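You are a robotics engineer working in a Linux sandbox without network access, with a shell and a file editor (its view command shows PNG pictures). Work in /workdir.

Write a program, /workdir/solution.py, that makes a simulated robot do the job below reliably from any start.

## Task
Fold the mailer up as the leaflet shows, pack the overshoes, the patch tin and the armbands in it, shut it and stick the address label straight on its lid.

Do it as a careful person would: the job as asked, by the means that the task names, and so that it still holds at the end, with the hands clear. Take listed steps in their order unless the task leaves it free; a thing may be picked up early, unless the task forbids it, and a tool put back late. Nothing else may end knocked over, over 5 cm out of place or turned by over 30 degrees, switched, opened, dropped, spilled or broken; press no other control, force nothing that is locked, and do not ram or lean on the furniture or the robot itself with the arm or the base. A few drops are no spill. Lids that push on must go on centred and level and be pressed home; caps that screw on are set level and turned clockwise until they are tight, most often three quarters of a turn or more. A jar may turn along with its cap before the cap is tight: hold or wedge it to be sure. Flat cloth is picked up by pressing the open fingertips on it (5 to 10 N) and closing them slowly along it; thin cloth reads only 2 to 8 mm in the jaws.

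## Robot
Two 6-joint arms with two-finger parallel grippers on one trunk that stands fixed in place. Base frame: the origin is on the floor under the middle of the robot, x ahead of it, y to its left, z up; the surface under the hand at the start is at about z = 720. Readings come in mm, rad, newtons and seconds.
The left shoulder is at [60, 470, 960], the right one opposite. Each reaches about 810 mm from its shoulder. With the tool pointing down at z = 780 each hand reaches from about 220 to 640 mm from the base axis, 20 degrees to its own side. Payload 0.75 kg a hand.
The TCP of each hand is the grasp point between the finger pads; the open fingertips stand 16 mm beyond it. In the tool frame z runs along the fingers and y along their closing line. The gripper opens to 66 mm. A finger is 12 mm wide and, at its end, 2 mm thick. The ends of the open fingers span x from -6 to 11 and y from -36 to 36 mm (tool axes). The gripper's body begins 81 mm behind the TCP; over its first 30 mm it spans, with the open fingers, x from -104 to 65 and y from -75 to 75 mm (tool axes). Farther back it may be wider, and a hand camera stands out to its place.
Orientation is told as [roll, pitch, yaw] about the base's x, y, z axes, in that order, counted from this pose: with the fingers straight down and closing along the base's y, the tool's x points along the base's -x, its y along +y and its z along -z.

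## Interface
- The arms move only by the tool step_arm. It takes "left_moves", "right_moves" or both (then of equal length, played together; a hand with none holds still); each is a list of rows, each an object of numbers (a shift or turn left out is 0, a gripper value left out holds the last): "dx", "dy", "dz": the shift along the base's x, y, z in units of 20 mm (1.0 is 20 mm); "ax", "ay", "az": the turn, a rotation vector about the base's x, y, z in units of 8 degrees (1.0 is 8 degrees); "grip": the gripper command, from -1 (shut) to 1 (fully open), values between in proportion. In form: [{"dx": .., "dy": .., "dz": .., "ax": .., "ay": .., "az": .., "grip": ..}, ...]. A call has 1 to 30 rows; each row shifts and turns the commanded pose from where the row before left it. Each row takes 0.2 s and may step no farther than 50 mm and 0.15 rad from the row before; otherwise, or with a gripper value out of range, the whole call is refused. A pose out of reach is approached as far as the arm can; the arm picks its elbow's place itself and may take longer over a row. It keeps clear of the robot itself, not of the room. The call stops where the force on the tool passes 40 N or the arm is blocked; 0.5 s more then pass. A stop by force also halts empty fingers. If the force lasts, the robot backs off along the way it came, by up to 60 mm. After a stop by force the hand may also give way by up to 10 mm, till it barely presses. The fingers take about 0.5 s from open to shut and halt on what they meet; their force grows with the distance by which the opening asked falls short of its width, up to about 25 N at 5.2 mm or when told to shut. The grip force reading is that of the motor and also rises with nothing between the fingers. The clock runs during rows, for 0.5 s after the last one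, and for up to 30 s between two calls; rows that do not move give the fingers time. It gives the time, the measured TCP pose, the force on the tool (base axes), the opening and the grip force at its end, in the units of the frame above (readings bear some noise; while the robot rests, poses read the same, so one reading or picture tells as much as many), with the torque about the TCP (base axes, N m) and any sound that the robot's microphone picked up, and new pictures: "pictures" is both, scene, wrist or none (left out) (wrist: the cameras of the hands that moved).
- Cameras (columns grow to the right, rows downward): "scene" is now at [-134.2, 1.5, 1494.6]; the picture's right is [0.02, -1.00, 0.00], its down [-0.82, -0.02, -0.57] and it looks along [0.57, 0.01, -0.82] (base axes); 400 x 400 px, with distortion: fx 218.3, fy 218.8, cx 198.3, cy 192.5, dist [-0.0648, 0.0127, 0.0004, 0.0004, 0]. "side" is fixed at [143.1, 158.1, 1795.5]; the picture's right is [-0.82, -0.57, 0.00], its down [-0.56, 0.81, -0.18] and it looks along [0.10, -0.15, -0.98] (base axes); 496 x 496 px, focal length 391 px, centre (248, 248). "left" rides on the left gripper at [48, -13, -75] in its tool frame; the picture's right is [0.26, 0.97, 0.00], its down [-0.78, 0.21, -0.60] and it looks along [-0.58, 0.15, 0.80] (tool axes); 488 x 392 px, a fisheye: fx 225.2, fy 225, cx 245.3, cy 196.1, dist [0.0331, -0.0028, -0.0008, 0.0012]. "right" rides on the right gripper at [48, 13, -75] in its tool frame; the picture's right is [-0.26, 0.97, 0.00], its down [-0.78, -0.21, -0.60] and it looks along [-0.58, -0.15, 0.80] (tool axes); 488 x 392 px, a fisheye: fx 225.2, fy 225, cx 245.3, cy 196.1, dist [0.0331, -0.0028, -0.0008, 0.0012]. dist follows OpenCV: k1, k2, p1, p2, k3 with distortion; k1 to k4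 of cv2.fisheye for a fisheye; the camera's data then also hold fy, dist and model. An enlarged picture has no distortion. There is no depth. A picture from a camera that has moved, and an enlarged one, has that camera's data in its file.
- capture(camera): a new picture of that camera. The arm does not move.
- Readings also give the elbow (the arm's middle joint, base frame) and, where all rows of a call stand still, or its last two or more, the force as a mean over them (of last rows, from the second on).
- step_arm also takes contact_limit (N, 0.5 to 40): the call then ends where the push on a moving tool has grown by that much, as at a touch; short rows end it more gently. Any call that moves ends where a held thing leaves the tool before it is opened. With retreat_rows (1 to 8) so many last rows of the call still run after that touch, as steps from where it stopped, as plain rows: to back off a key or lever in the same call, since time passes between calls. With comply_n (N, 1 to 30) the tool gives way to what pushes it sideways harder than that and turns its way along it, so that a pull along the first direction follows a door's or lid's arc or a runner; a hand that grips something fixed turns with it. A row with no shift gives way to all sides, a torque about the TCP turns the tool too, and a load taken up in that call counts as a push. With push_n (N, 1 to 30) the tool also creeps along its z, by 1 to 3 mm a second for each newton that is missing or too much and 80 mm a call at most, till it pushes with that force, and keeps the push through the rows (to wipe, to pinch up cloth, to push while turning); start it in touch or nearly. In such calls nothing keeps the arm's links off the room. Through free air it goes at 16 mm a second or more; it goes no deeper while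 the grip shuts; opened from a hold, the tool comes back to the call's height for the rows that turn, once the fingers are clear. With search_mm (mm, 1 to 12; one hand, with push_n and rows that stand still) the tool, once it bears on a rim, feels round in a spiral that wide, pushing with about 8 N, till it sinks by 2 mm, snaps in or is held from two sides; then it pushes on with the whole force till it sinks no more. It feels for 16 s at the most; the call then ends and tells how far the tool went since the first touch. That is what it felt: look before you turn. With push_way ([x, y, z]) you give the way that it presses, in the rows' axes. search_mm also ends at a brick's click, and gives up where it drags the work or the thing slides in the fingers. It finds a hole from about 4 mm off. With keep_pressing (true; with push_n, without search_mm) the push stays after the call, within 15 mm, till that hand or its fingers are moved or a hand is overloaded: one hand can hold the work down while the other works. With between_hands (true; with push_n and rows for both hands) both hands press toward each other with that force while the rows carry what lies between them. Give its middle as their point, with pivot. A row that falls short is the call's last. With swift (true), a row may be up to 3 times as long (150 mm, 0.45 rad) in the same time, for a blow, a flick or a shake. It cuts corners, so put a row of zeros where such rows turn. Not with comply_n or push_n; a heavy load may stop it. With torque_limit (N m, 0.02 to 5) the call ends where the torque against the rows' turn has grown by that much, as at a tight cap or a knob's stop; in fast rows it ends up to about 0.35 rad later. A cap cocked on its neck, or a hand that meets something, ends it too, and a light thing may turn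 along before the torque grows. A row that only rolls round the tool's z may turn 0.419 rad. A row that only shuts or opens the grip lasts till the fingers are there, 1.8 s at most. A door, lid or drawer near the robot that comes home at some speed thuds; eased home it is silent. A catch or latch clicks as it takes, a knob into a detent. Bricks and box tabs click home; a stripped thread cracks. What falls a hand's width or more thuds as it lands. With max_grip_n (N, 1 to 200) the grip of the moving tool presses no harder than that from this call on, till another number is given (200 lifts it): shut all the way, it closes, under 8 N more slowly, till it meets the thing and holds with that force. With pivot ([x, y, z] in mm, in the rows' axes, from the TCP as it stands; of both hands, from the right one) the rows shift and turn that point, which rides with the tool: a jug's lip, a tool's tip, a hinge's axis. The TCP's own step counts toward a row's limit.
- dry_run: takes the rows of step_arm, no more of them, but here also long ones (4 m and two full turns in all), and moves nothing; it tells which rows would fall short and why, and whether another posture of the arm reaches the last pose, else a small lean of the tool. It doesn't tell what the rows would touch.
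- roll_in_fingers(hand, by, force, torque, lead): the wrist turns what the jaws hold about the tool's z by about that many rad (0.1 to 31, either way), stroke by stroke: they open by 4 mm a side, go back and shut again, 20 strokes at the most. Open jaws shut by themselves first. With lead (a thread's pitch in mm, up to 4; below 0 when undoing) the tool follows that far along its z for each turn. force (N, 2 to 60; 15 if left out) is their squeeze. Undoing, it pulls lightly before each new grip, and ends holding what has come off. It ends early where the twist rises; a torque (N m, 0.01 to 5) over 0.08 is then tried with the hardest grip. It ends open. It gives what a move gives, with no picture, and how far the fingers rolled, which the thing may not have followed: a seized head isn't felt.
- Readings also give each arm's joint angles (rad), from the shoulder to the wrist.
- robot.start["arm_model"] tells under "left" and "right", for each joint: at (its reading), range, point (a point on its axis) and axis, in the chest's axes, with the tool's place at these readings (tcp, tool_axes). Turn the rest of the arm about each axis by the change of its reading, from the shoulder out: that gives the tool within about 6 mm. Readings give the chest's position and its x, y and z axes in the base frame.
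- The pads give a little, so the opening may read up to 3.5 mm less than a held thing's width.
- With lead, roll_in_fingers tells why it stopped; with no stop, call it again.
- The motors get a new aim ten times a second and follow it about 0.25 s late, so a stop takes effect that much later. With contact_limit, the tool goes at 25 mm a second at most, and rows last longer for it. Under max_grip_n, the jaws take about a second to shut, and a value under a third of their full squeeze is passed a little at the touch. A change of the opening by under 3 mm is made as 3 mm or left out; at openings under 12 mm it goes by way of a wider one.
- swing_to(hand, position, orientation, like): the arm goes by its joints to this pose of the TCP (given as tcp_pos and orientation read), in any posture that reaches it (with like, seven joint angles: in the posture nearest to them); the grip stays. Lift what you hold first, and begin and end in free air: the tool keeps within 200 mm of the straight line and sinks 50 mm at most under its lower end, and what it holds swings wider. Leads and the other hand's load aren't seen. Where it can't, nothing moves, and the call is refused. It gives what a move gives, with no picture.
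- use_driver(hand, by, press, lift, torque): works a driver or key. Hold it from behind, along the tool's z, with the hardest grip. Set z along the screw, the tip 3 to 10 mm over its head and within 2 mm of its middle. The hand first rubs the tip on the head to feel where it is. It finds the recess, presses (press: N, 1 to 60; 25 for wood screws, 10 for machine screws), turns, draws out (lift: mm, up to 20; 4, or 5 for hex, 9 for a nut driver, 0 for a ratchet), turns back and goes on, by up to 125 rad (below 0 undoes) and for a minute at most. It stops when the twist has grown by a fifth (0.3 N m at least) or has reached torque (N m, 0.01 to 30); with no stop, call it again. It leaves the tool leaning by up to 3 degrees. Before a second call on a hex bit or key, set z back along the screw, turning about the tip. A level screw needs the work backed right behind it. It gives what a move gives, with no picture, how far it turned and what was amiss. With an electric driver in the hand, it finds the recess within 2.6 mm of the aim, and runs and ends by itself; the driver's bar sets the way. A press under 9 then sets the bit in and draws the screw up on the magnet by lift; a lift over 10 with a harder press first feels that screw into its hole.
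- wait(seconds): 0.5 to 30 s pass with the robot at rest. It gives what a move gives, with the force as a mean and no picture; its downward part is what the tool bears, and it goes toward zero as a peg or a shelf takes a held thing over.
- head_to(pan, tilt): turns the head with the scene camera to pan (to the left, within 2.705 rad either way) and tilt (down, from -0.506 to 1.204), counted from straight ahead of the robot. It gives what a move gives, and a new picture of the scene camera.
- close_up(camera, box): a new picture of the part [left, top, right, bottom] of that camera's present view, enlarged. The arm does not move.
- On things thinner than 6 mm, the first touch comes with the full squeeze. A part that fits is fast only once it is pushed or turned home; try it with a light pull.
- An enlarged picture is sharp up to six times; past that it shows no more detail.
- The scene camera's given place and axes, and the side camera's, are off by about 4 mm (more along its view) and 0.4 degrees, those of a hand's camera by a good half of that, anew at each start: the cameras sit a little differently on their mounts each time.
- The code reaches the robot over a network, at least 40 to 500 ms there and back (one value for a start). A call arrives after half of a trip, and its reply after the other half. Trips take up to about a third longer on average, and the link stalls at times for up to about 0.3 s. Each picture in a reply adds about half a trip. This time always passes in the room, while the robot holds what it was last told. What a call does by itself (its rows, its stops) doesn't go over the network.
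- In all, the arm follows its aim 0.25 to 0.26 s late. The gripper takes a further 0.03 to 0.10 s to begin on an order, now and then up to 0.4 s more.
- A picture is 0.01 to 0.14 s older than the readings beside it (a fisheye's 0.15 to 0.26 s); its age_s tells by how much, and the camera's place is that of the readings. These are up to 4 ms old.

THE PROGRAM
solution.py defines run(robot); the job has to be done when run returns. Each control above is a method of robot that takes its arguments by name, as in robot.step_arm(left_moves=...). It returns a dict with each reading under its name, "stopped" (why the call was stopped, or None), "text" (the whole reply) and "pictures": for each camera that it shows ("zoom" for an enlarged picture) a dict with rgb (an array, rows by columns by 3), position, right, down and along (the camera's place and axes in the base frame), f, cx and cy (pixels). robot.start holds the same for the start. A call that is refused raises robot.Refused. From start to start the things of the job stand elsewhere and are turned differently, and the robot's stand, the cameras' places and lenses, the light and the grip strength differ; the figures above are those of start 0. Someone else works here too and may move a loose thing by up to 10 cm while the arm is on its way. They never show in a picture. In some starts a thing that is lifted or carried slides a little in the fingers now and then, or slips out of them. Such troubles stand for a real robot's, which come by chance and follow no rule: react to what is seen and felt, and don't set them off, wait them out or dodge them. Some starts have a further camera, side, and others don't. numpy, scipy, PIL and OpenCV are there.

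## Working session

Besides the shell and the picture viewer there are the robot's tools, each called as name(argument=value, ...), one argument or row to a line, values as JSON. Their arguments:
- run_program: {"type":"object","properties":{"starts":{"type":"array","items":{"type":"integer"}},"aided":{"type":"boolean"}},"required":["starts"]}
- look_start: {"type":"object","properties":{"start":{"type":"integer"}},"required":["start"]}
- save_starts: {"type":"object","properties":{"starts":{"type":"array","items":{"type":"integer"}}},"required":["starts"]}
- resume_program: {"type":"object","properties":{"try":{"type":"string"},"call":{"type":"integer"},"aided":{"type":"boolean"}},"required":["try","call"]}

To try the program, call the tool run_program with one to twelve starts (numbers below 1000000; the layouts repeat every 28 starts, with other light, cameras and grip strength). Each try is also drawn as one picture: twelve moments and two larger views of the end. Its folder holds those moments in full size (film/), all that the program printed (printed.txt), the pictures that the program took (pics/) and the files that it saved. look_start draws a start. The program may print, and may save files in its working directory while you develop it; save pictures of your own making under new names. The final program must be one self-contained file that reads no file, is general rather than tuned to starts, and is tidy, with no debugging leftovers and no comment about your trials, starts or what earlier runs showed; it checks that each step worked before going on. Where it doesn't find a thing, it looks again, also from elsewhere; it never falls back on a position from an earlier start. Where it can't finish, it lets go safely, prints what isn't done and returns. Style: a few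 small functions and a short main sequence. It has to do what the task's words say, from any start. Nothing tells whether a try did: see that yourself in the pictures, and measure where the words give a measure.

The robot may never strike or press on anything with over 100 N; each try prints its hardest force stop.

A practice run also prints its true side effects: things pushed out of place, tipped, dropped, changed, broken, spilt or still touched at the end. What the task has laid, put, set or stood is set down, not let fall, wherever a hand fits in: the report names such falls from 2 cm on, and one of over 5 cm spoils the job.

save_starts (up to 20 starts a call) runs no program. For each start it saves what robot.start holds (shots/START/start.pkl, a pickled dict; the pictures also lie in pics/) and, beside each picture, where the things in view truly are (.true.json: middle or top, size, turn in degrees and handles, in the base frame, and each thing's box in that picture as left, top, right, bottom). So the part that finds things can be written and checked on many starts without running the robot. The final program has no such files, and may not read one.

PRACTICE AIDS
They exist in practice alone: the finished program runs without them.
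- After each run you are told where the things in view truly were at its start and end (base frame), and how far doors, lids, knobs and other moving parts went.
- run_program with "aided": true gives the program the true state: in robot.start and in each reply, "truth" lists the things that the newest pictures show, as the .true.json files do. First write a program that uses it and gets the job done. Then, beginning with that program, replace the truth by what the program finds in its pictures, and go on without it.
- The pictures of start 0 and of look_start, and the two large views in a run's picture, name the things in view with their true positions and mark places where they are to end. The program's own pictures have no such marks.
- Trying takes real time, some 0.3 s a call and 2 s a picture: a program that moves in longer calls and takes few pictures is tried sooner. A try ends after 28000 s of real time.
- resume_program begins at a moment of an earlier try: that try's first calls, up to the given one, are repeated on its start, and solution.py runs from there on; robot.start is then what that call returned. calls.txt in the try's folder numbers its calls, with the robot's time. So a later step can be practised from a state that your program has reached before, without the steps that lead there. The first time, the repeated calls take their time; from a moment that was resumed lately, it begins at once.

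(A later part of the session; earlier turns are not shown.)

```bash
cd /workdir && ls && ls src tools runs && cat tools/mk.sh && cat src/a_kin.py src/b_ctl.py
```

```text
pics
runs
shots
solution.py
src
start0
tools
runs:
003_start0
004_start0
005_start5
006_start5
006_start9
007_start14
007_start9
008_start9

src:
a_kin.py
b_ctl.py
c_vis.py
dev.py
exp.py

tools:
lib0.py
mk.sh
mont.py
truth.py
vis0.py
cd /workdir; cat src/[a-z]_*.py src/dev.py src/exp.py > solution.py; python3 -c "import ast;ast.parse(open('solution.py').read())"
import cv2
import numpy as np
from scipy.ndimage import map_coordinates
from scipy.optimize import least_squares
from scipy.spatial.transform import Rotation

# ---------------------------------------------------------------- kinematics

SIDE = {"right": 1, "left": -1}
DOWN = np.diag([-1.0, 1.0, -1.0])                       # tool axes with the fingers straight down
FLANGE = np.array([[0, 0, 1], [0, 1, 0], [-1, 0, 0.0]])  # tool axes in the last link's axes
TIP = np.array([3.8, 0.0, 16.0])                        # middle of the fingers' ends, from the TCP
HAND = 199.7                                            # wrist to TCP
LIMITS = np.array([[-3.05, 3.05], [-1.81, 1.22], [0.04, 3.10], [-3.05, 3.05], [-1.83, 2.19], [-3.05, 3.05]])
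FRICTION = np.radians([0.18, 1.08, 0.56, 0.25, 0.25, 0.2])  # how far each joint trails its command
TABLE = 720.0


class Trouble(Exception):
    """A step could not be done."""


def vec(*a):
    return np.array(a, float)


def unit(v):
    return v / (np.linalg.norm(v, axis=-1, keepdims=True) + 1e-12)


def rot_x(a):
    c, s = np.cos(a), np.sin(a)
    return np.array([[1, 0, 0], [0, c, -s], [0, s, c]])


def rot_y(a):
    c, s = np.cos(a), np.sin(a)
    return np.array([[c, 0, s], [0, 1, 0], [-s, 0, c]])


def rot_z(a):
    c, s = np.cos(a), np.sin(a)
    return np.array([[c, -s, 0], [s, c, 0], [0, 0, 1]])


def turn(w):
    return cv2.Rodrigues(np.asarray(w, float))[0]


def turn_of(R):
    return Rotation.from_matrix(R).as_rotvec()


def tool(toward=0.0, lean=0.0, yaw=None):
    """Tool axes: fingers down, turned by yaw, then leant so that they point toward an azimuth (degrees)."""
    a = np.radians(toward)
    return turn(np.radians(lean) * vec(np.sin(a), -np.cos(a), 0)) @ rot_z(a if yaw is None else np.radians(yaw)) @ DOWN


def chain(hand, q):
    """TCP, tool axes, and the points and axes of the joints."""
    s = SIDE[hand]
    shoulder = vec(60, -470 * s, 960)
    waist = rot_z(s * q[0])
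    elbow = shoulder + waist @ rot_y(q[1]) @ vec(60, 0, 300)
    fore = waist @ rot_y(q[1] + q[2] - np.pi / 2)
    wrist = elbow + 300 * fore[:, 0]
    rolled = fore @ rot_x(s * q[3])
    last = rolled @ rot_y(q[4]) @ rot_x(s * q[5])
    points = np.array([shoulder, shoulder, elbow, wrist, wrist, wrist])
    axes = np.array([s * waist[:, 2], waist[:, 1], waist[:, 1], s * fore[:, 0], rolled[:, 1], s * last[:, 0]])
    return wrist + HAND * last[:, 0], last @ FLANGE, points, axes


def joints_for(hand, tcp, R, near):
    """Joint angles for a TCP pose, with the wrist as in 'near'; None if the arm is too short."""
    s = SIDE[hand]
    last = R @ FLANGE.T
    w = tcp - HAND * last[:, 0] - vec(60, -470 * s, 960)
    a, r, upper, bend = np.arctan2(w[1], w[0]), np.hypot(w[0], w[1]), np.hypot(60, 300), np.arctan2(60, 300)
    d = np.hypot(r, w[2])
    if d > upper + 299:
        return None
    q2 = np.pi / 2 - np.arctan2(w[2], r) - np.arccos((upper**2 + d * d - 300**2) / (2 * upper * d)) - bend
    q3 = np.pi - np.arccos((upper**2 + 300**2 - d * d) / (2 * upper * 300)) + bend
    M = (rot_z(a) @ rot_y(q2 + q3 - np.pi / 2)).T @ last
    both = [vec(s * a, q2, q3, s * np.arctan2(g * M[1, 0], -g * M[2, 0]), g * np.arccos(np.clip(M[0, 0], -1, 1)),
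                s * np.arctan2(g * M[0, 1], g * M[0, 2])) for g in (1, -1)]
    return min(both, key=lambda q: np.abs(q - near)[3:].sum())


# ---------------------------------------------------------------- moving the arms

class Arm:
    """One arm: where its fingertips truly are, and what to command so that they get to a goal."""

    def __init__(self, hand, reply):
        self.hand = hand
        self.set_errors(np.zeros(18))
        self.opening = 66.0
        self.q = np.delete(reply[hand + "_joint angles"], 2)
        self.command = (reply[hand + "_tcp_pos"] + vec(0, 0, 4), DOWN)
        self.drift = np.zeros(6)        # what the joints' commands are off by, learned in free motion
        self.read(reply)
        self.aim = self.q
        self.goal = self.pose()

    def read(self, reply):
        tcp = np.array(reply[self.hand + "_tcp_pos"])
        R = Rotation.from_euler("xyz", reply[self.hand + "_orientation"]).as_matrix() @ DOWN
        told = np.delete(reply[self.hand + "_joint angles"], 2)
        fine = joints_for(self.hand, tcp, R, told)
        self.q = told if fine is None or np.abs(fine - told).max() > 0.02 else fine
        self.gap = reply[self.hand + "_opening"]
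        self.force = np.array(reply[self.hand + "_force"])

    def set_errors(self, errors):
        """Joint offsets, shift and turn of the arm's foot, shift and turn of its camera (mm, degrees)."""
        self.offsets, self.mount = np.radians(errors[:6]), errors[12:]
        self.foot_turn = turn(np.radians(errors[9:12]))
        foot = vec(60, -470 * SIDE[self.hand], 960)
        self.foot_shift = errors[6:9] + foot - self.foot_turn @ foot

    def pose(self, q=None):
        """True place of the fingertips and true tool axes."""
        tcp, R = chain(self.hand, (self.q if q is None else q) + self.offsets)[:2]
        return self.foot_turn @ (tcp + R @ TIP) + self.foot_shift, self.foot_turn @ R

    def solve(self, p, R, near):
        """Joint readings at which the fingertips truly have this pose; None if out of reach."""
        back = self.foot_turn.T
        q = joints_for(self.hand, back @ (p - R @ TIP - self.foot_shift), back @ R, near + self.offsets)
        if q is None:
            return None
        q = q - self.offsets
        return q if np.all((q > LIMITS[:, 0] + 0.02) & (q < LIMITS[:, 1] - 0.02)) else None

    def slack(self):
        """By how much each joint's command leads the joint."""
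        told = joints_for(self.hand, *self.command, self.q)
        return np.zeros(6) if told is None else told - self.q - self.drift

    def commands(self, path):
        """Command poses for a path of joint angles: each joint is led by its friction."""
        lead, before, out = np.clip(self.slack(), -FRICTION, FRICTION), self.q, []
        for q in path:
            lead = np.clip(lead + 12 * (q - before), -FRICTION, FRICTION)
            out.append(chain(self.hand, q + lead + self.drift)[:2])
            before = q
        self.lead, self.aim = lead, path[-1]
        return out

    def learn(self):
        """After a free motion: put what is left of the error down to the commands."""
        slack = self.slack()
        sliding = np.abs(self.lead) > 0.99 * FRICTION
        extra = np.where(sliding, slack - self.lead, slack - np.clip(slack, -FRICTION, FRICTION))
        self.drift += 0.8 * np.clip(extra, -0.03, 0.03)


def between(a, b, t):
    return a[0] + t * (b[0] - a[0]), turn(t * turn_of(b[1] @ a[1].T)) @ a[1]


def apart(a, b):
    return np.linalg.norm(b[0] - a[0]), np.linalg.norm(turn_of(b[1] @ a[1].T))


class Rig:
    """The robot, moved by true fingertip poses."""

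    def __init__(self, robot):
        self.robot = robot
        self.arms = {hand: Arm(hand, robot.start) for hand in SIDE}
        self.sounds = []

    def call(self, name, **args):
        reply = getattr(self.robot, name)(**args)
        if "left_tcp_pos" in reply:
            for arm in self.arms.values():
                arm.read(reply)
        return reply

    def play(self, paths, **args):
        """Send joint paths of equal length, one row for each point."""
        poses = {hand: self.arms[hand].commands(path) for hand, path in paths.items()}
        rows = {hand: [] for hand in paths}
        at = {hand: self.arms[hand].command for hand in paths}
        for k in range(len(next(iter(poses.values())))):
            gaps = [apart(at[hand], poses[hand][k]) for hand in paths]
            parts = int(max(max(d / 48, a / 0.145) for d, a in gaps)) + 1
            for hand in paths:
                shift, spin = poses[hand][k][0] - at[hand][0], turn_of(poses[hand][k][1] @ at[hand][1].T)
                values = np.r_[shift / 20 / parts, np.degrees(spin) / 8 / parts, self.arms[hand].opening / 33 - 1]
                rows[hand] += [dict(zip(("dx", "dy", "dz", "ax", "ay", "az", "grip"), values.tolist()))] * parts
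                at[hand] = poses[hand][k]
        for k in range(0, len(next(iter(rows.values()))), 30):
            reply = self.call("step_arm", **{hand + "_moves": r[k:k + 30] for hand, r in rows.items()}, **args)
            if reply["stopped"] or "out of reach" in reply["text"]:
                for hand in paths:
                    arm = self.arms[hand]
                    arm.command, arm.goal, arm.drift = chain(hand, arm.q)[:2], arm.pose(), np.zeros(6)
                raise Trouble("the arm was stopped: " + str(reply["stopped"] or "out of reach"))
        for hand in paths:
            self.arms[hand].command = at[hand]
        return reply

    def move(self, step=20.0, free=True, **ways):
        """Move hands along straight lines through fingertip poses; each hand gets equally many."""
        ways = {hand: [self.arms[hand].goal] + (w if isinstance(w, list) else [w]) for hand, w in ways.items()}
        paths = {hand: [] for hand in ways}
        for k in range(1, len(next(iter(ways.values())))):
            gaps = [apart(w[k - 1], w[k]) for w in ways.values()]
            n = int(max(max(d / step, a / min(0.13, step / 100)) for d, a in gaps)) + 1
            for hand, w in ways.items():
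                for t in np.arange(1, n + 1) / n:
                    pose = between(w[k - 1], w[k], t)
                    q = self.arms[hand].solve(*pose, paths[hand][-1] if paths[hand] else self.arms[hand].q)
                    if q is None:
                        raise Trouble(f"the {hand} hand cannot reach {pose[0].round()}")
                    paths[hand].append(q)
        reply = self.play(paths)
        for hand, w in ways.items():
            self.arms[hand].goal = w[-1]
            if free is True or (free and hand in free):
                self.arms[hand].learn()
        return reply

    def swing(self, **goals):
        """Move hands through free air by their joints, with the wrist in its usual posture."""
        ends = {}
        for hand, goal in goals.items():
            ends[hand] = self.arms[hand].solve(*goal, vec(0, 0, 0, 0, 9, 0))
            if ends[hand] is None:
                raise Trouble(f"the {hand} hand cannot reach {goal[0].round()}")
        n = int(max(np.max(np.abs(q - self.arms[hand].q) / [0.07, 0.07, 0.08, 0.13, 0.13, 0.13])
                    for hand, q in ends.items())) + 1
        self.play({hand: list(np.linspace(self.arms[hand].q, q, n + 1)[1:]) for hand, q in ends.items()})
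        for hand, goal in goals.items():
            self.arms[hand].goal = goal
            self.arms[hand].learn()

    def miss(self, hand):
        return self.arms[hand].pose()[0] - self.arms[hand].goal[0]

    def settle(self, *hands, within=1.0, tries=4):
        """Correct free hands until they are at their goals."""
        for _ in range(tries):
            off = [hand for hand in hands if np.linalg.norm(self.miss(hand)) > within]
            if not off:
                return
            self.move(**{hand: self.arms[hand].goal for hand in off})

    def grip(self, **openings):
        """Set the jaws' opening in mm, with the arms at rest."""
        for hand, mm in openings.items():
            self.arms[hand].opening = float(np.clip(mm, 0, 66))
        return self.call("step_arm", **{hand + "_moves": [{"grip": self.arms[hand].opening / 33 - 1}] * 2
                                        for hand in openings})
```

```bash
cd /workdir && cat src/c_vis.py src/dev.py src/exp.py
```

```text
# ---------------------------------------------------------------- cameras and edges

AXES = ("right", "down", "along")


def project(pic, points):
    """Pixel positions of points."""
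    d = np.asarray(points, float) - pic["position"]
    x, y, z = (d @ pic[k] for k in AXES)
    k = pic.get("dist")
    if pic.get("model") == "fisheye":
        r = np.hypot(x, y) + 1e-9
        t = np.arctan2(r, z)
        s = t * (1 + t**2 * (k[0] + t**2 * (k[1] + t**2 * (k[2] + t**2 * k[3])))) / r
    else:
        z = np.maximum(z, 1e-3)
        r2 = np.minimum((x * x + y * y) / (z * z), 3.0)
        s = (1.0 if k is None else 1 + r2 * (k[0] + r2 * k[1])) / z
    return np.stack([pic["cx"] + pic["f"] * s * x, pic["cy"] + pic.get("fy", pic["f"]) * s * y], -1)


def nudged(pic, by):
    """The same picture with its camera shifted (mm) and turned (degrees)."""
    R = turn(np.radians(by[3:6]))
    return {**pic, "position": pic["position"] + by[:3], **{k: R @ pic[k] for k in AXES}}


def carried(pic, pose):
    """A picture whose camera is given in the frame 'pose', with the camera in the outer frame."""
    return {**pic, "position": pose[0] + pose[1] @ pic["position"], **{k: pose[1] @ pic[k] for k in AXES}}


def inverse(pose):
    return -pose[1].T @ pose[0], pose[1].T


def sample(image, at):
    """Image values at pixel positions; NaN outside."""
    if image.ndim == 3:
        return np.stack([sample(image[..., k], at) for k in range(image.shape[2])], -1)
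    return map_coordinates(image, [at[..., 1], at[..., 0]], order=1, cval=np.nan)


def smooth(pic):
    if "smooth" not in pic:
        pic["smooth"] = cv2.GaussianBlur(pic["rgb"].astype(np.float32), (0, 0), 0.7)
    return pic["smooth"]


def tealness(rgb):
    """About 0.25 on the card, near 0 on grey and black things, about -0.35 on wood."""
    return (rgb[..., 1] - rgb[..., 0]) / (rgb[..., 1] + rgb[..., 0] + 12)


def seek_edges(pic, points, along, outward, reach, score):
    """Search across model edges for the best step in the picture: its place, the direction searched, and success."""
    at = project(pic, points)
    t = project(pic, points + along) - at
    n = unit(np.c_[t[:, 1], -t[:, 0]])
    n *= np.where(((project(pic, points + outward) - at) * n).sum(1) < 0, -1, 1)[:, None]
    s = np.arange(-reach - 3, reach + 3.1, 0.5)
    strip = sample(smooth(pic), at[:, None] + s[:, None] * n[:, None])
    s = s[6:-6]
    step = np.nan_to_num(score(strip[:, :-12], strip[:, 4:-8], strip[:, 8:-4], strip[:, 12:]))
    step *= 1 - 0.4 * np.abs(s) / reach
    best = step.max(1)
    weight = np.maximum(step - 0.6 * best[:, None], 0) * (np.abs(s - s[step.argmax(1), None]) < 2)
    return at + ((weight @ s) / (weight.sum(1) + 1e-9))[:, None] * n, n, best > 1


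def card_to_wood(deep, inner, outer, far):
    return (tealness(inner) - tealness(outer)) / 0.1 * (tealness(deep) > 0.08) * (tealness(far) < -0.12)


def dark_to_light(deep, inner, outer, far):
    return np.linalg.norm(outer - inner, axis=-1) / 10 * (deep.max(-1) < 100) * (outer.max(-1) > inner.max(-1))


def fit_edges(views, guess, spread, reaches, score):
    """Fit parameters to edges. views(x) lists (picture, points, along, outward); spread is the guess's uncertainty.

    Gives the parameters, the square root of their information, and the count of edge points that agree."""
    x = guess = np.array(guess, float)
    for reach in reaches:
        found = [seek_edges(*view, reach, score) for view in views(x)]

        def misfit(x):
            off = [((project(view[0], view[1][ok]) - at[ok]) * n[ok]).sum(1) for view, (at, n, ok) in zip(views(x), found)]
            return np.concatenate(off)

        for _ in range(3):
            off = misfit(x)
            slope = np.stack([(misfit(x + 0.01 * e) - off) / 0.01 for e in np.eye(len(x))], 1)
            weight = 1 / np.sqrt(1 + (off / max(0.5, reach / 5)) ** 2)
            A = np.vstack([slope * weight[:, None], np.diag(1 / np.asarray(spread, float))])
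            x = x - np.linalg.lstsq(A, np.r_[off * weight, (x - guess) / spread], rcond=None)[0]
    return x, np.linalg.qr(slope * weight[:, None], mode="r"), int((np.abs(misfit(x)) < 1).sum())


def top_view(pic, xs, ys, z):
    """The picture as seen from above on a level plane, indexed [x, y]."""
    x, y = np.meshgrid(xs, ys, indexing="ij")
    return sample(smooth(pic), project(pic, np.stack([x, y, np.full_like(x, z)], -1)))


def scene_zoom(rig, point, half):
    """An enlarged picture of the head's camera around a point, with its calibrated pose."""
    whole = rig.scene
    u, v = project(whole, point)
    size = whole["rgb"].shape[0]
    w = np.clip(whole["f"] * half / ((point - whole["position"]) @ whole["along"]), size / 12, size / 2)
    u, v = np.clip([u, v], w, size - w)
    box = [int(round(k)) for k in (u - w, v - w, u + w, v + w)]
    return nudged(rig.call("close_up", camera="scene", box=box)["pictures"]["zoom"], rig.scene_error)


def hand_picture(rig, hand):
    """A picture of a hand's camera, with the camera given from the fingertips in tool axes."""
    reply = rig.call("wait", seconds=0.5)
    pic = rig.call("capture", camera=hand)["pictures"][hand]
    R = Rotation.from_euler("xyz", reply[hand + "_orientation"]).as_matrix() @ DOWN
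    return carried(pic, inverse((reply[hand + "_tcp_pos"] + R @ TIP, R)))


def hand_look(rig, hand):
    """A picture of a hand's camera, with its calibrated pose."""
    arm = rig.arms[hand]
    pic = nudged(hand_picture(rig, hand), arm.mount)
    return carried(pic, arm.pose())


# ---------------------------------------------------------------- the flat blank, and calibration on it

SHEET = 722.0   # height at which the flat card's edges show
HALF_CUT = [(0, -106), (5.2, -107.1), (9.1, -111.1), (11.2, -116.7), (90, -116.7), (92, -114.5), (114.7, -113),
            (139.3, -98.6), (139.3, -61.1), (135.5, -57), (156.7, -55.4), (156.8, -51.2), (223.4, -48), (223.5, -39),
            (226.4, -36.5), (226.4, -20), (223.5, -17), (223.5, 17), (226.4, 20), (226.4, 36.5), (223.5, 39),
            (223.4, 48), (156.8, 51.2), (156.7, 55.4), (135.5, 57), (139.3, 61.1), (139.3, 98.8), (114.8, 113),
            (91.7, 114.7), (90.5, 120.6), (99.4, 124.3), (108, 130), (118.2, 139.8), (127.6, 151.5), (135.6, 164),
            (135.5, 195.5), (82.8, 214.7), (82.6, 221.6), (77.2, 222), (77.1, 256.7), (75.6, 263.9), (71.7, 270.1),
            (64, 276), (55.8, 277.8)]
CUT = np.array(HALF_CUT + [(-u, v) for u, v in HALF_CUT[:0:-1]], float)
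SLOTS = [np.array([(84.1, 17.1), (84.1, 39.5), (88.8, 39.5), (88.8, 17.1)]) * [a, b] for a in (1, -1) for b in (1, -1)]


def place_of(x, y, yaw, z=TABLE):
    """Frame of the mailer: u to its right, v toward the lid, w up from the table; yaw in degrees."""
    return vec(x, y, z), rot_z(np.radians(yaw))


def rim(polygon, step=4.0, hole=False):
    """Points along a flat polygon's sides, with the sides' directions and outward normals."""
    after = np.roll(polygon, -1, 0)
    sense = np.sign((polygon[:, 0] * after[:, 1] - after[:, 0] * polygon[:, 1]).sum()) * (-1 if hole else 1)
    rows = []
    for a, b in zip(polygon, after):
        n, t = int(np.linalg.norm(b - a) / step), unit(b - a)
        rows += [[(*(a + (k + 0.5) / n * (b - a)), 0), (*t, 0), (t[1] * sense, -t[0] * sense, 0)] for k in range(n)]
    return np.array(rows).transpose(1, 0, 2)


def put(edges, pose):
    return edges[0] @ pose[1].T + pose[0], edges[1] @ pose[1].T, edges[2] @ pose[1].T


BLANK_EDGES = np.concatenate([rim(CUT)] + [rim(slot, hole=True) for slot in SLOTS], 1)


def finger_edges(gap):
    """The three straight outlines of each finger that its camera sees, from the fingertips."""
    lines = [((4.87, 2.5, 0), (8.2, 16.8, -40), (1, 1, 0)), ((4.87, 0, 0), (-9.7, 0, 0), (0, -1, 1)),
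             ((-4.84, 0, 0), (-17.9, 4.9, -50), (-1, -1, 0))]
    rows = [np.array([vec(*a) + t * vec(*d) + [0, gap / 2, 0], unit(vec(*d)), unit(vec(*n))]) * [1, s, 1]
            for s in (1, -1) for a, d, n in lines for t in np.linspace(0.15, 0.9, 7)]
    return np.array(rows).transpose(1, 0, 2)


def search_blank(pic):
    """Rough place of the flat blank in a picture, and how well it fits."""
    xs, ys = np.arange(-100.0, 900, 5), np.arange(-700.0, 700, 5)
    teal = np.nan_to_num(tealness(top_view(pic, xs, ys, SHEET)))
    votes = ((teal > 0.08) * 1.0 - (teal < -0.12)).astype(np.float32)
    best = (-np.inf,)
    for yaw in range(-180, 180, 3):
        shape = np.zeros((129, 129), np.uint8)
        corners = CUT @ rot_z(np.radians(yaw))[:2, :2].T / 5 + 64
        cv2.fillPoly(shape, [np.round(corners[:, ::-1] * 16).astype(np.int32)], 1, shift=4)
        pattern = 2.0 * shape - cv2.dilate(shape, np.ones((7, 7), np.uint8))
        match = cv2.matchTemplate(votes, pattern.astype(np.float32), cv2.TM_CCORR) / np.abs(pattern).sum()
        i, j = np.unravel_index(match.argmax(), match.shape)
        best = max(best, (match[i, j], xs[i + 64], ys[j + 64], yaw))
    return vec(*best[1:]), best[0]


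def fit_blank(pics, guess, reaches=(10, 5, 3)):
    def views(x):
        return [(pic, *put(BLANK_EDGES, place_of(*x, SHEET))) for pic in pics]
    x, _, count = fit_edges(views, guess, [20, 20, 8], reaches, card_to_wood)
    return x, count


def camera_on_blank(pics, blank, spread, reaches):
    """Pose of a camera in the blank's frame, from its pictures of the blank, and that pose's weight."""
    pics = [carried(pic, inverse(place_of(*blank, SHEET))) for pic in pics]
    x, weight, count = fit_edges(lambda x: [(nudged(pic, x), *BLANK_EDGES) for pic in pics], np.zeros(6), spread,
                                 reaches, card_to_wood)
    return (nudged(pics[0], x), weight) if count > 70 else None


def camera_misfit(pic, blank, seen):
    pic = carried(pic, inverse(place_of(*blank, SHEET)))
    axes, seen_axes = (np.stack([p[k] for k in AXES], 1) for p in (pic, seen[0]))
    off = np.r_[pic["position"] - seen[0]["position"], np.degrees(turn_of(axes @ seen_axes.T))]
    noise = np.diag([0.3, 0.3, 0.3, 0.1, 0.1, 0.1]) ** 2 + np.linalg.inv(seen[1].T @ seen[1] + 1e-6 * np.eye(6))
    return np.linalg.solve(np.linalg.cholesky(noise), off)


def solve_errors(rig, blank, scene_pics, shots):
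    """One fit of the blank's place and of the errors of both arms and all cameras. shots: (hand, q, gap, picture)."""
    scene = camera_on_blank(scene_pics, blank, [8, 8, 8, 0.8, 0.8, 0.8], (6, 3, 3))
    seen, mounts = [], {}
    for hand, arm in rig.arms.items():
        own = [(q, gap, pic) for h, q, gap, pic in shots if h == hand]
        mounts[hand] = fit_edges(lambda x: [(nudged(pic, x), *finger_edges(gap)) for _, gap, pic in own], np.zeros(6),
                                 [4, 4, 4, 0.3, 0.3, 0.3], (14, 6, 3), dark_to_light)[:2]
        for q, _, pic in own:
            fit = camera_on_blank([carried(nudged(pic, mounts[hand][0]), arm.pose(q))], blank, [15, 15, 15, 5, 5, 5],
                                  (40, 25, 12, 6, 3, 3))
            if fit:
                seen.append((hand, q, pic, fit))
    if scene is None or any(sum(s[0] == hand for s in seen) < 4 for hand in SIDE):
        return None
    spread = np.r_[[30, 30, 10], [4, 4, 4, 0.4, 0.4, 0.4], ([1.5, 1, 1, 4, 3, 3] + [4] * 3 + [0.5] * 3 + [3] * 3 + [0.3] * 3) * 2]
    start = np.r_[blank, np.zeros(42)]

    def misfit(x):
        out = [(x - start) / spread, camera_misfit(nudged(scene_pics[0], x[3:9]), x[:3], scene)]
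        for k, (hand, arm) in enumerate(rig.arms.items()):
            arm.set_errors(x[9 + 18 * k:27 + 18 * k])
            out.append(mounts[hand][1] @ (arm.mount - mounts[hand][0]) / 2)
        for hand, q, pic, fit in seen:
            arm = rig.arms[hand]
            out.append(camera_misfit(carried(nudged(pic, arm.mount), arm.pose(q)), x[:3], fit))
        return np.concatenate(out)

    x = least_squares(misfit, start, x_scale=spread, max_nfev=8).x
    x = least_squares(misfit, x, x_scale=spread, loss="soft_l1", f_scale=2, max_nfev=8).x
    left_over = np.sqrt(np.mean(misfit(x)[len(x):] ** 2))
    rig.scene_error = x[3:9]
    note("calibration", len(seen), round(left_over, 2), x[:9], "\n", x[9:27], "\n", x[27:])
    return x[:3] if left_over < 3 else None


REST = {"left": (vec(270, 470, 960), tool()), "right": (vec(270, -470, 960), tool())}
# fingertips from the blank's middle (x, y to the hand's own side, z), and the tool's azimuth, lean and yaw
SURVEY = [((70, 170, 170), (0, 0, 0)), ((40, 130, 130), (110, 35, 60)), ((30, 90, 110), (70, 22, 110)),
          ((60, 150, 120), (120, 45, 140)), ((110, 130, 150), (10, 30, 40)), ((90, 100, 120), (60, 20, -30)),
          ((40, 170, 200), (60, 0, 70))]


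def calibrate(rig):
    """Find the blank and take the arms' and cameras' errors from pictures of it."""
    rig.swing(**REST)
    rig.scene = rig.call("head_to", pan=0.0, tilt=1.0)["pictures"]["scene"]
    rig.scene_error = np.zeros(6)
    blank, match = search_blank(scene_zoom(rig, vec(380, 0, TABLE), 480))
    note("search", blank, match)
    at, R = place_of(*blank)
    blank, _ = fit_blank([scene_zoom(rig, at + R @ vec(0, 80, 0), 290)], blank)
    tiles = [scene_zoom(rig, at + R @ vec(u, v, 0), 150) for u, v in ((-120, 10), (120, 10), (0, 190))]
    shots = []
    for hand, s in SIDE.items():
        for (x, y, z), (toward, lean, yaw) in SURVEY:
            goal = vec(320 + x, 0.5 * blank[1] - s * y, TABLE + z), tool(s * toward, lean, s * yaw)
            if rig.arms[hand].solve(*goal, vec(0, 0, 0, 0, 9, 0)) is not None:
                rig.swing(**{hand: goal})
                pic = hand_picture(rig, hand)
                shots.append((hand, rig.arms[hand].q, rig.arms[hand].gap, pic))
        rig.swing(**{hand: REST[hand]})
    blank = solve_errors(rig, blank, tiles, shots)
    for arm in rig.arms.values():
        arm.goal = arm.pose()
    return blank


# ---------------------------------------------------------------- development harness
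import pickle, time, traceback, os, copy
np.set_printoptions(precision=1, suppress=True, linewidth=200)
LOG = []; NOTE = []
def note(*a):
    NOTE.append(f"[{BASE + len(LOG)}] " + " ".join(str(x) for x in a))
BASE = 0
class Recorder:
    def __init__(s, robot):
        s._r = robot; s.start = robot.start; s.Refused = robot.Refused
    def __getattr__(s, name):
        def f(**kw):
            t = time.time(); r = getattr(s._r, name)(**kw)
            LOG.append((name, kw, r, time.time() - t))
            extra = [l for l in r['text'].split('\n') if not l.startswith(('left_', 'right_', 'time', 'chest', 'head', 'left joints', 'right joints', 'taken', 'truth')) and 'of its own' not in l]
            if extra or r['stopped']: note('  TEXT', extra, r['stopped'])
            return r
        return f
def dev_save():
    pickle.dump(LOG, open('log.pkl', 'wb')); open('notes.txt', 'w').write('\n'.join(NOTE) + '\n')
def checkpoint(rig, name):
    r = rig.robot; rig.robot = None
    pickle.dump((BASE + len(LOG), rig.__dict__ | {'arms': {h: a.__dict__ for h, a in rig.arms.items()}}), open(f'cp_{name}.pkl', 'wb')); rig.robot = r
    note('CHECKPOINT', name); print('cp', name, BASE + len(LOG))
def restore(robot, run, name):
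    global BASE
    BASE, d = pickle.load(open(f'/workdir/runs/{run}/cp_{name}.pkl', 'rb'))
    rig = Rig.__new__(Rig); rig.__dict__.update(d); rig.robot = robot
    for h, a in d['arms'].items():
        arm = Arm.__new__(Arm); arm.__dict__.update(a); rig.arms[h] = arm
    return rig
def dbg(rig, point, half=130, cam='side', tag=''):
    """debug picture; also notes the truth"""
    if cam == 'side':
        pic = rig.side; u, v = project(pic, point); w = max(42, pic['f'] * half / ((point - pic['position']) @ pic['along']))
        u, v = np.clip([u, v], w, 496 - w)
        r = rig.call('close_up', camera='side', box=[int(u - w), int(v - w), int(u + w), int(v + w)])
    else:
        scene_zoom(rig, point, half); r = LOG[-1][2]
    note(tag, truth_line(r))
    return r
def truth_line(r):
    T = r.get('truth') or []
    sh = lambda n: ''.join(w[0].upper() if w in ('left', 'right') else w[:2] for w in n.split()[1:])
    return ' '.join([f"{sh(t['name'])}={t['now']:.0f}" for t in T if 'now' in t and abs(t['now']) > 0.6] + [f"{t['name']}@{t['centre']},{t['yaw']},{t.get('tilt')}" for t in T if t['name'] == 'mailer'])
def run(robot):
    robot=Recorder(robot); rig=Rig(robot)
    try:
        rig.side=robot.start['pictures'].get('side')
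        t=time.process_time()
        rig.blank=calibrate(rig)
        note(rig.blank,time.process_time()-t)
        checkpoint(rig,'cal')
        at,R=place_of(*rig.blank)
        P=lambda *a: at+R@vec(*a)
        rig.grip(left=0,right=0)
        for h,s in SIDE.items():
          for Rt in (tool(s*60,0,s*90),tool(s*90,30,s*90)):
            rig.swing(**{h:(P(s*70,0,60),Rt)})
            rig.move(**{h:(P(s*70,0,8),Rt)}); rig.settle(h)
            for z in (5,3,1,-2,-6,-10,-15,-20,10):
                rig.move(**{h:(P(s*70,0,z),Rt)},free=False); a=rig.arms[h]
                note(h,z,R.T@(a.pose()[0]-at),a.force,np.degrees(a.slack()))
                if z in (1,-20):
                    pic=hand_look(rig,h); x=fit_edges(lambda x:[(nudged(pic,x),*put(BLANK_EDGES,place_of(*rig.blank,SHEET)))],np.zeros(6),[5,5,5,2,2,2],(12,6,3),card_to_wood)
                    note('   cam',x[0],x[2],'tip',x[0][:3]+np.cross(np.radians(x[0][3:]),a.pose()[0]-pic['position']))
            rig.move(**{h:(P(s*70,0,60),Rt)})
          rig.swing(**{h:REST[h]})
    except Exception: traceback.print_exc()
    finally: dev_save()
```

View /workdir/start0/pics/000_scene.png

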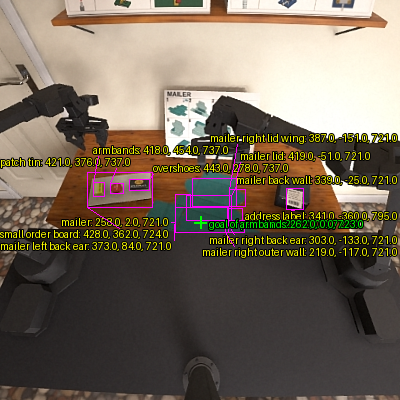

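```bash
cd /workdir && ls pics | head -50; ls runs/008_start9 runs/008_start9/pics | head -80; cat runs/008_start9/notes.txt | head -20; cat tools/vis0.py tools/mont.py tools/truth.py
```

```text
runs/008_start9:
calls.txt
cp_cal.pkl
film
film.png
log.pkl
notes.txt
pics
printed.txt
solution.py

runs/008_start9/pics:
000_left.json
000_left.png
000_right.json
000_right.png
000_scene.json
000_scene.png
000_side.json
000_side.png
002_scene.json
002_scene.png
003_zoom.json
003_zoom.png
004_zoom.json
004_zoom.png
005_zoom.json
005_zoom.png
006_zoom.json
006_zoom.png
007_zoom.json
007_zoom.png
011_right.json
011_right.png
014_right.json
014_right.png
018_right.json
018_right.png
022_right.json
022_right.png
026_right.json
026_right.png
030_right.json
030_right.png
033_right.json
033_right.png
039_left.json
039_left.png
043_left.json
043_left.png
046_left.json
046_left.png
050_left.json
050_left.png
054_left.json
054_left.png
058_left.json
058_left.png
061_left.json
061_left.png
078_right.json
078_right.png
086_right.json
086_right.png
098_right.json
098_right.png
[3] search [330.  30. -90.] 0.8712146988771691
[51] calibration 14 0.43 [330.   31.3 -90.3   1.4  -3.5  -7.2   0.3  -0.1   0.2] 
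 [ 2.2  0.1  0.2 -6.3 -1.2  0.2 -3.   6.9 -1.3 -0.4 -0.3  0.2  4.7  1.2 -1.3 -0.1 -0.2  0.1] 
 [ 0.6  0.1  0.3 -2.8  1.4  1.3  1.5 -2.1 -1.1  0.3 -0.4 -0.1 -2.4  1.7  1.3 -0.1 -0.1 -0.1]
[51] [330.   31.3 -90.3] 2.8659917669999997
[51] CHECKPOINT cal
[59] right 5 [66.9  0.3  8.1] [-4.9 -7.7  4.5] [-0.1  1.3 -0.3  0.  -0.3 -0.2]
[60] right 3 [70.9 -1.4  2.8] [3.1 4.5 4.3] [-0.2  1.2  0.2  0.2 -0.2 -0.2]
[61] right 1 [70.  -0.3  2.4] [-11.1 -15.    7.5] [-0.2  1.3 -0.7 -0.1 -0.3 -0.2]
[63]    cam [-1.4 -1.8 -0.2 -0.1 -0.1 -0. ] 156 tip [-1.3 -1.9 -0.3]
[64] right -2 [68.3  0.5  2.4] [ -7.4 -11.5  11. ] [-0.2  1.6 -0.5  0.3 -0.4  0.2]
[65] right -6 [67.5  1.2  2.3] [-10.8 -14.8  16.2] [-0.2  2.  -0.6  0.3 -0.5 -0.2]
[66] right -10 [66.8  1.6  2.4] [ -9.2 -14.7  18.7] [-0.2  2.5 -0.6  0.2 -0.8 -0. ]
[67] right -15 [65.3  2.4  2.4] [-12.3 -17.4  24.6] [-0.2  3.1 -0.8 -0.  -0.8 -0.3]
[68] right -20 [64.7  2.8  2.2] [-14.5 -18.9  28.7] [-0.2  3.7 -0.8 -0.4 -1.3 -0.2]
[70]    cam [-4.  -6.6 -0.1 -0.1 -0.1  0.2] 156 tip [-4.1 -6.7 -0.1]
[71] right 10 [74.8 -2.5  2.6] [12.2 17.6 -9.6] [-0.2 -1.6 -0.1 -0.2  0.6  0.1]
[76] right 5 [70.2 -1.4  5.1] [ -7.6 -10.2   8.5] [ 0.   1.2 -0.7  0.6  0.4 -0.5]
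[77] right 3 [69.5 -1.1  5. ] [-10.6 -10.   11.4] [-0.4  1.4 -0.7  0.8 -0.  -0.8]
[78] right 1 [68.9 -0.2  5. ] [-11.1 -11.2  13.4] [-0.3  1.6 -0.6  0.8 -0.5 -0.9]
import numpy as np, cv2, pickle
def project(pic,P):
    P=np.asarray(P,float); d=P-pic['position']
    x,y,z=d@pic['right'],d@pic['down'],d@pic['along']
    k=pic.get('dist'); m=pic.get('model')
    if m=='fisheye':
        r=np.hypot(x,y)+1e-9; t=np.arctan2(r,z)
        s=t*(1+k[0]*t**2+k[1]*t**4+k[2]*t**6+k[3]*t**8)/r
        a,b=x*s,y*s
    else:
        a,b=x/z,y/z
        if m=='radial':
            r2=a*a+b*b; s=1+k[0]*r2+k[1]*r2**2+k[4]*r2**3
            a,b=a*s+2*k[2]*a*b+k[3]*(r2+2*a*a),b*s+k[2]*(r2+2*b*b)+2*k[3]*a*b
    return np.stack([pic['cx']+pic['f']*a,pic['cy']+pic.get('fy',pic['f'])*b],-1)
def ortho(pic,c,yaw,urange,vrange,res,z):
    u,v=np.meshgrid(np.arange(*urange,res),np.arange(vrange[1],vrange[0],-res))
    a=np.radians(yaw)
    P=np.stack([c[0]+u*np.cos(a)-v*np.sin(a),c[1]+u*np.sin(a)+v*np.cos(a),0*u+z],-1)
    q=project(pic,P).astype(np.float32)
    h,w=pic['rgb'].shape[:2]
    ok=(q[...,0]>1)&(q[...,0]<w-2)&(q[...,1]>1)&(q[...,1]<h-2)
    return cv2.remap(pic['rgb'],q[...,0],q[...,1],cv2.INTER_CUBIC),ok
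def load(run): return pickle.load(open(f'/workdir/runs/{run}/log.pkl','rb'))
def imsave(f,im): cv2.imwrite(f,np.ascontiguousarray(im[...,::-1]) if im.ndim==3 else im)
from scipy.spatial.transform import Rotation as Rot
from scipy.optimize import least_squares
from scipy.ndimage import map_coordinates
HALF=[(0,-106),(5.2,-107.1),(9.1,-111.1),(11.2,-116.7),(90,-116.7),(92,-114.5),(114.7,-113),(139.3,-98.6),(139.3,-61.1),(135.5,-57),(156.7,-55.4),(156.8,-51.2),(223.4,-48),(223.5,-39),(226.4,-36.5),(226.4,-20),(223.5,-17),(223.5,17),(226.4,20),(226.4,36.5),(223.5,39),(223.4,48),(156.8,51.2),(156.7,55.4),(135.5,57),(139.3,61.1),(139.3,98.8),(114.8,113),(91.7,114.7),(90.5,120.6),(99.4,124.3),(108,130),(118.2,139.8),(127.6,151.5),(135.6,164),(135.5,195.5),(82.8,214.7),(82.6,221.6),(77.2,222),(77.1,256.7),(75.6,263.9),(71.7,270.1),(64,276),(55.8,277.8)]
OUT=np.array(HALF+[(-u,v) for u,v in HALF[:0:-1]])
SLOTS=[np.array([(84.1,17.1),(84.1,39.5),(88.8,39.5),(88.8,17.1)])*[a,b] for a in(1,-1) for b in (1,-1)]
def samples(poly,step=3,inward=1):
    P=[];N=[]
    area=np.sum(poly[:,0]*np.roll(poly[:,1],-1)-np.roll(poly[:,0],-1)*poly[:,1])
    for a,b in zip(poly,np.roll(poly,-1,0)):
        L=np.linalg.norm(b-a); n=int(L/step)
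        if L<6: continue
        t=(b-a)/L
        for s in (np.arange(n)+.5)/n: P.append(a+s*(b-a)); N.append(np.array([t[1],-t[0]])*np.sign(area)*inward)
    return np.array(P),np.array(N)
def flat_edges():
    A=[samples(OUT)]+[samples(s,inward=-1) for s in SLOTS]
    return np.vstack([a[0] for a in A]),np.vstack([a[1] for a in A])
def to_world(P,c,yaw,z=722):
    a=np.radians(yaw); return np.c_[c[0]+P[:,0]*np.cos(a)-P[:,1]*np.sin(a),c[1]+P[:,0]*np.sin(a)+P[:,1]*np.cos(a),0*P[:,0]+z]
def moved(pic,x):
    R=Rot.from_rotvec(np.radians(x[3:6])).as_matrix(); q=dict(pic)
    q['position']=pic['position']+x[:3]
    for k in('right','down','along'): q[k]=R@pic[k]
    return q
def tealness(rgb):
    f=cv2.GaussianBlur(rgb.astype(np.float32),(0,0),0.7)
    return (f[...,1]-f[...,0])/(f[...,1]+f[...,0]+12)
def fit_cam(pic,W,Wn,x=np.zeros(6),ranges=(30,20,12,6,4,3,3),prior=(15,4)):
    t=tealness(pic['rgb']); h,w=t.shape
    for rg in ranges:
        c=moved(pic,x); q=project(c,W); n=project(c,Wn)-q; n/=np.linalg.norm(n,axis=1)[:,None]
        s=np.arange(-rg,rg+.01,0.5); S=q[:,None]+s[None,:,None]*n[:,None]
        f=lambda o: map_coordinates(t,[S[...,1]+o*n[:,None,1],S[...,0]+o*n[:,None,0]],order=1,cval=0)
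        a,b=f(-1.5),f(1.5)
        sc=(a-b)*(f(-2.5)>0.1)*(f(2.5)<-0.12)*(1-0.4*np.abs(s)/rg)
        k=sc.argmax(1); ok=sc.max(1)>0.15
        wt=np.maximum(sc-0.6*sc.max(1)[:,None],0)*(np.abs(s-s[k][:,None])<2)
        tgt=q+((wt*s).sum(1)/(wt.sum(1)+1e-9))[:,None]*n
        res=lambda x: np.r_[((project(moved(pic,x),W[ok])-tgt[ok])*n[ok]).sum(1),x[:3]/prior[0],x[3:]/prior[1]]
        o=least_squares(res,x,loss='cauchy',f_scale=max(0.5,rg/6)); x=o.x
    return x,ok.sum(),np.median(np.abs(o.fun[:-6]))
def overlay(pic,W,scale=1,col=(255,0,255)):
    im=cv2.resize(pic['rgb'],None,fx=scale,fy=scale)
    for q in project(pic,W): cv2.circle(im,(int((q[0]+.5)*scale),int((q[1]+.5)*scale)),1,col,-1)
    return im
def grid(ims,cols):
    h=max(i.shape[0] for i in ims); w=max(i.shape[1] for i in ims)
    M=np.zeros((h*((len(ims)+cols-1)//cols),w*cols,3),np.uint8)
    for k,i in enumerate(ims): M[k//cols*h:k//cols*h+i.shape[0],k%cols*w:k%cols*w+i.shape[1]]=i
    return M
def plot(series,w=480,h=240,title='',x=None):
    im=np.full((h,w,3),255,np.uint8); S=[np.asarray(s,float) for s in series]
    lo=min(np.nanmin(s) for s in S); hi=max(np.nanmax(s) for s in S)+1e-9
    Y=lambda v:(h-10-(v-lo)/(hi-lo)*(h-25))
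    if lo<0<hi: cv2.line(im,(0,int(Y(0))),(w,int(Y(0))),(200,200,200))
    for s,c in zip(S,[(200,0,0),(0,150,0),(0,0,220),(200,120,0),(150,0,150),(0,150,150),(0,0,0)]):
        xs=np.arange(len(s)) if x is None else np.asarray(x,float)
        pts=np.c_[40+(xs-xs.min())/(np.ptp(xs)+1e-9)*(w-50),Y(s)].astype(np.int32)
        cv2.polylines(im,[pts],False,c,1,cv2.LINE_AA)
    for t,p in((f'{hi:.2f}',(0,20)),(f'{lo:.2f}',(0,h-8)),(title,(60,12))): cv2.putText(im,t,p,0,0.4,(0,0,0))
    return im
import sys
from PIL import Image, ImageDraw
def mont(files,out,cols=3,size=None,label=True):
    ims=[Image.open(f).convert('RGB') for f in files]
    if size: ims=[i.resize((size,int(size*i.height/i.width)),Image.LANCZOS) for i in ims]
    w=max(i.width for i in ims); h=max(i.height for i in ims)
    rows=(len(ims)+cols-1)//cols
    M=Image.new('RGB',(w*cols,h*rows))
    for k,i in enumerate(ims):
        if label: ImageDraw.Draw(i).text((3,3),files[k].split('/')[-1][:-4],fill=(255,255,0))
        M.paste(i,((k%cols)*w,(k//cols)*h))
    M.save(out)
if __name__=='__main__':
    mont(sys.argv[4:],sys.argv[1],int(sys.argv[2]),int(sys.argv[3]) or None)
import glob, json
def truth(s):
    T={}
    for f in glob.glob(f'/workdir/shots/{s}/pics/*.true.json'):
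        for t in json.load(open(f))['things']: T[t['name']]=t
    return T
```

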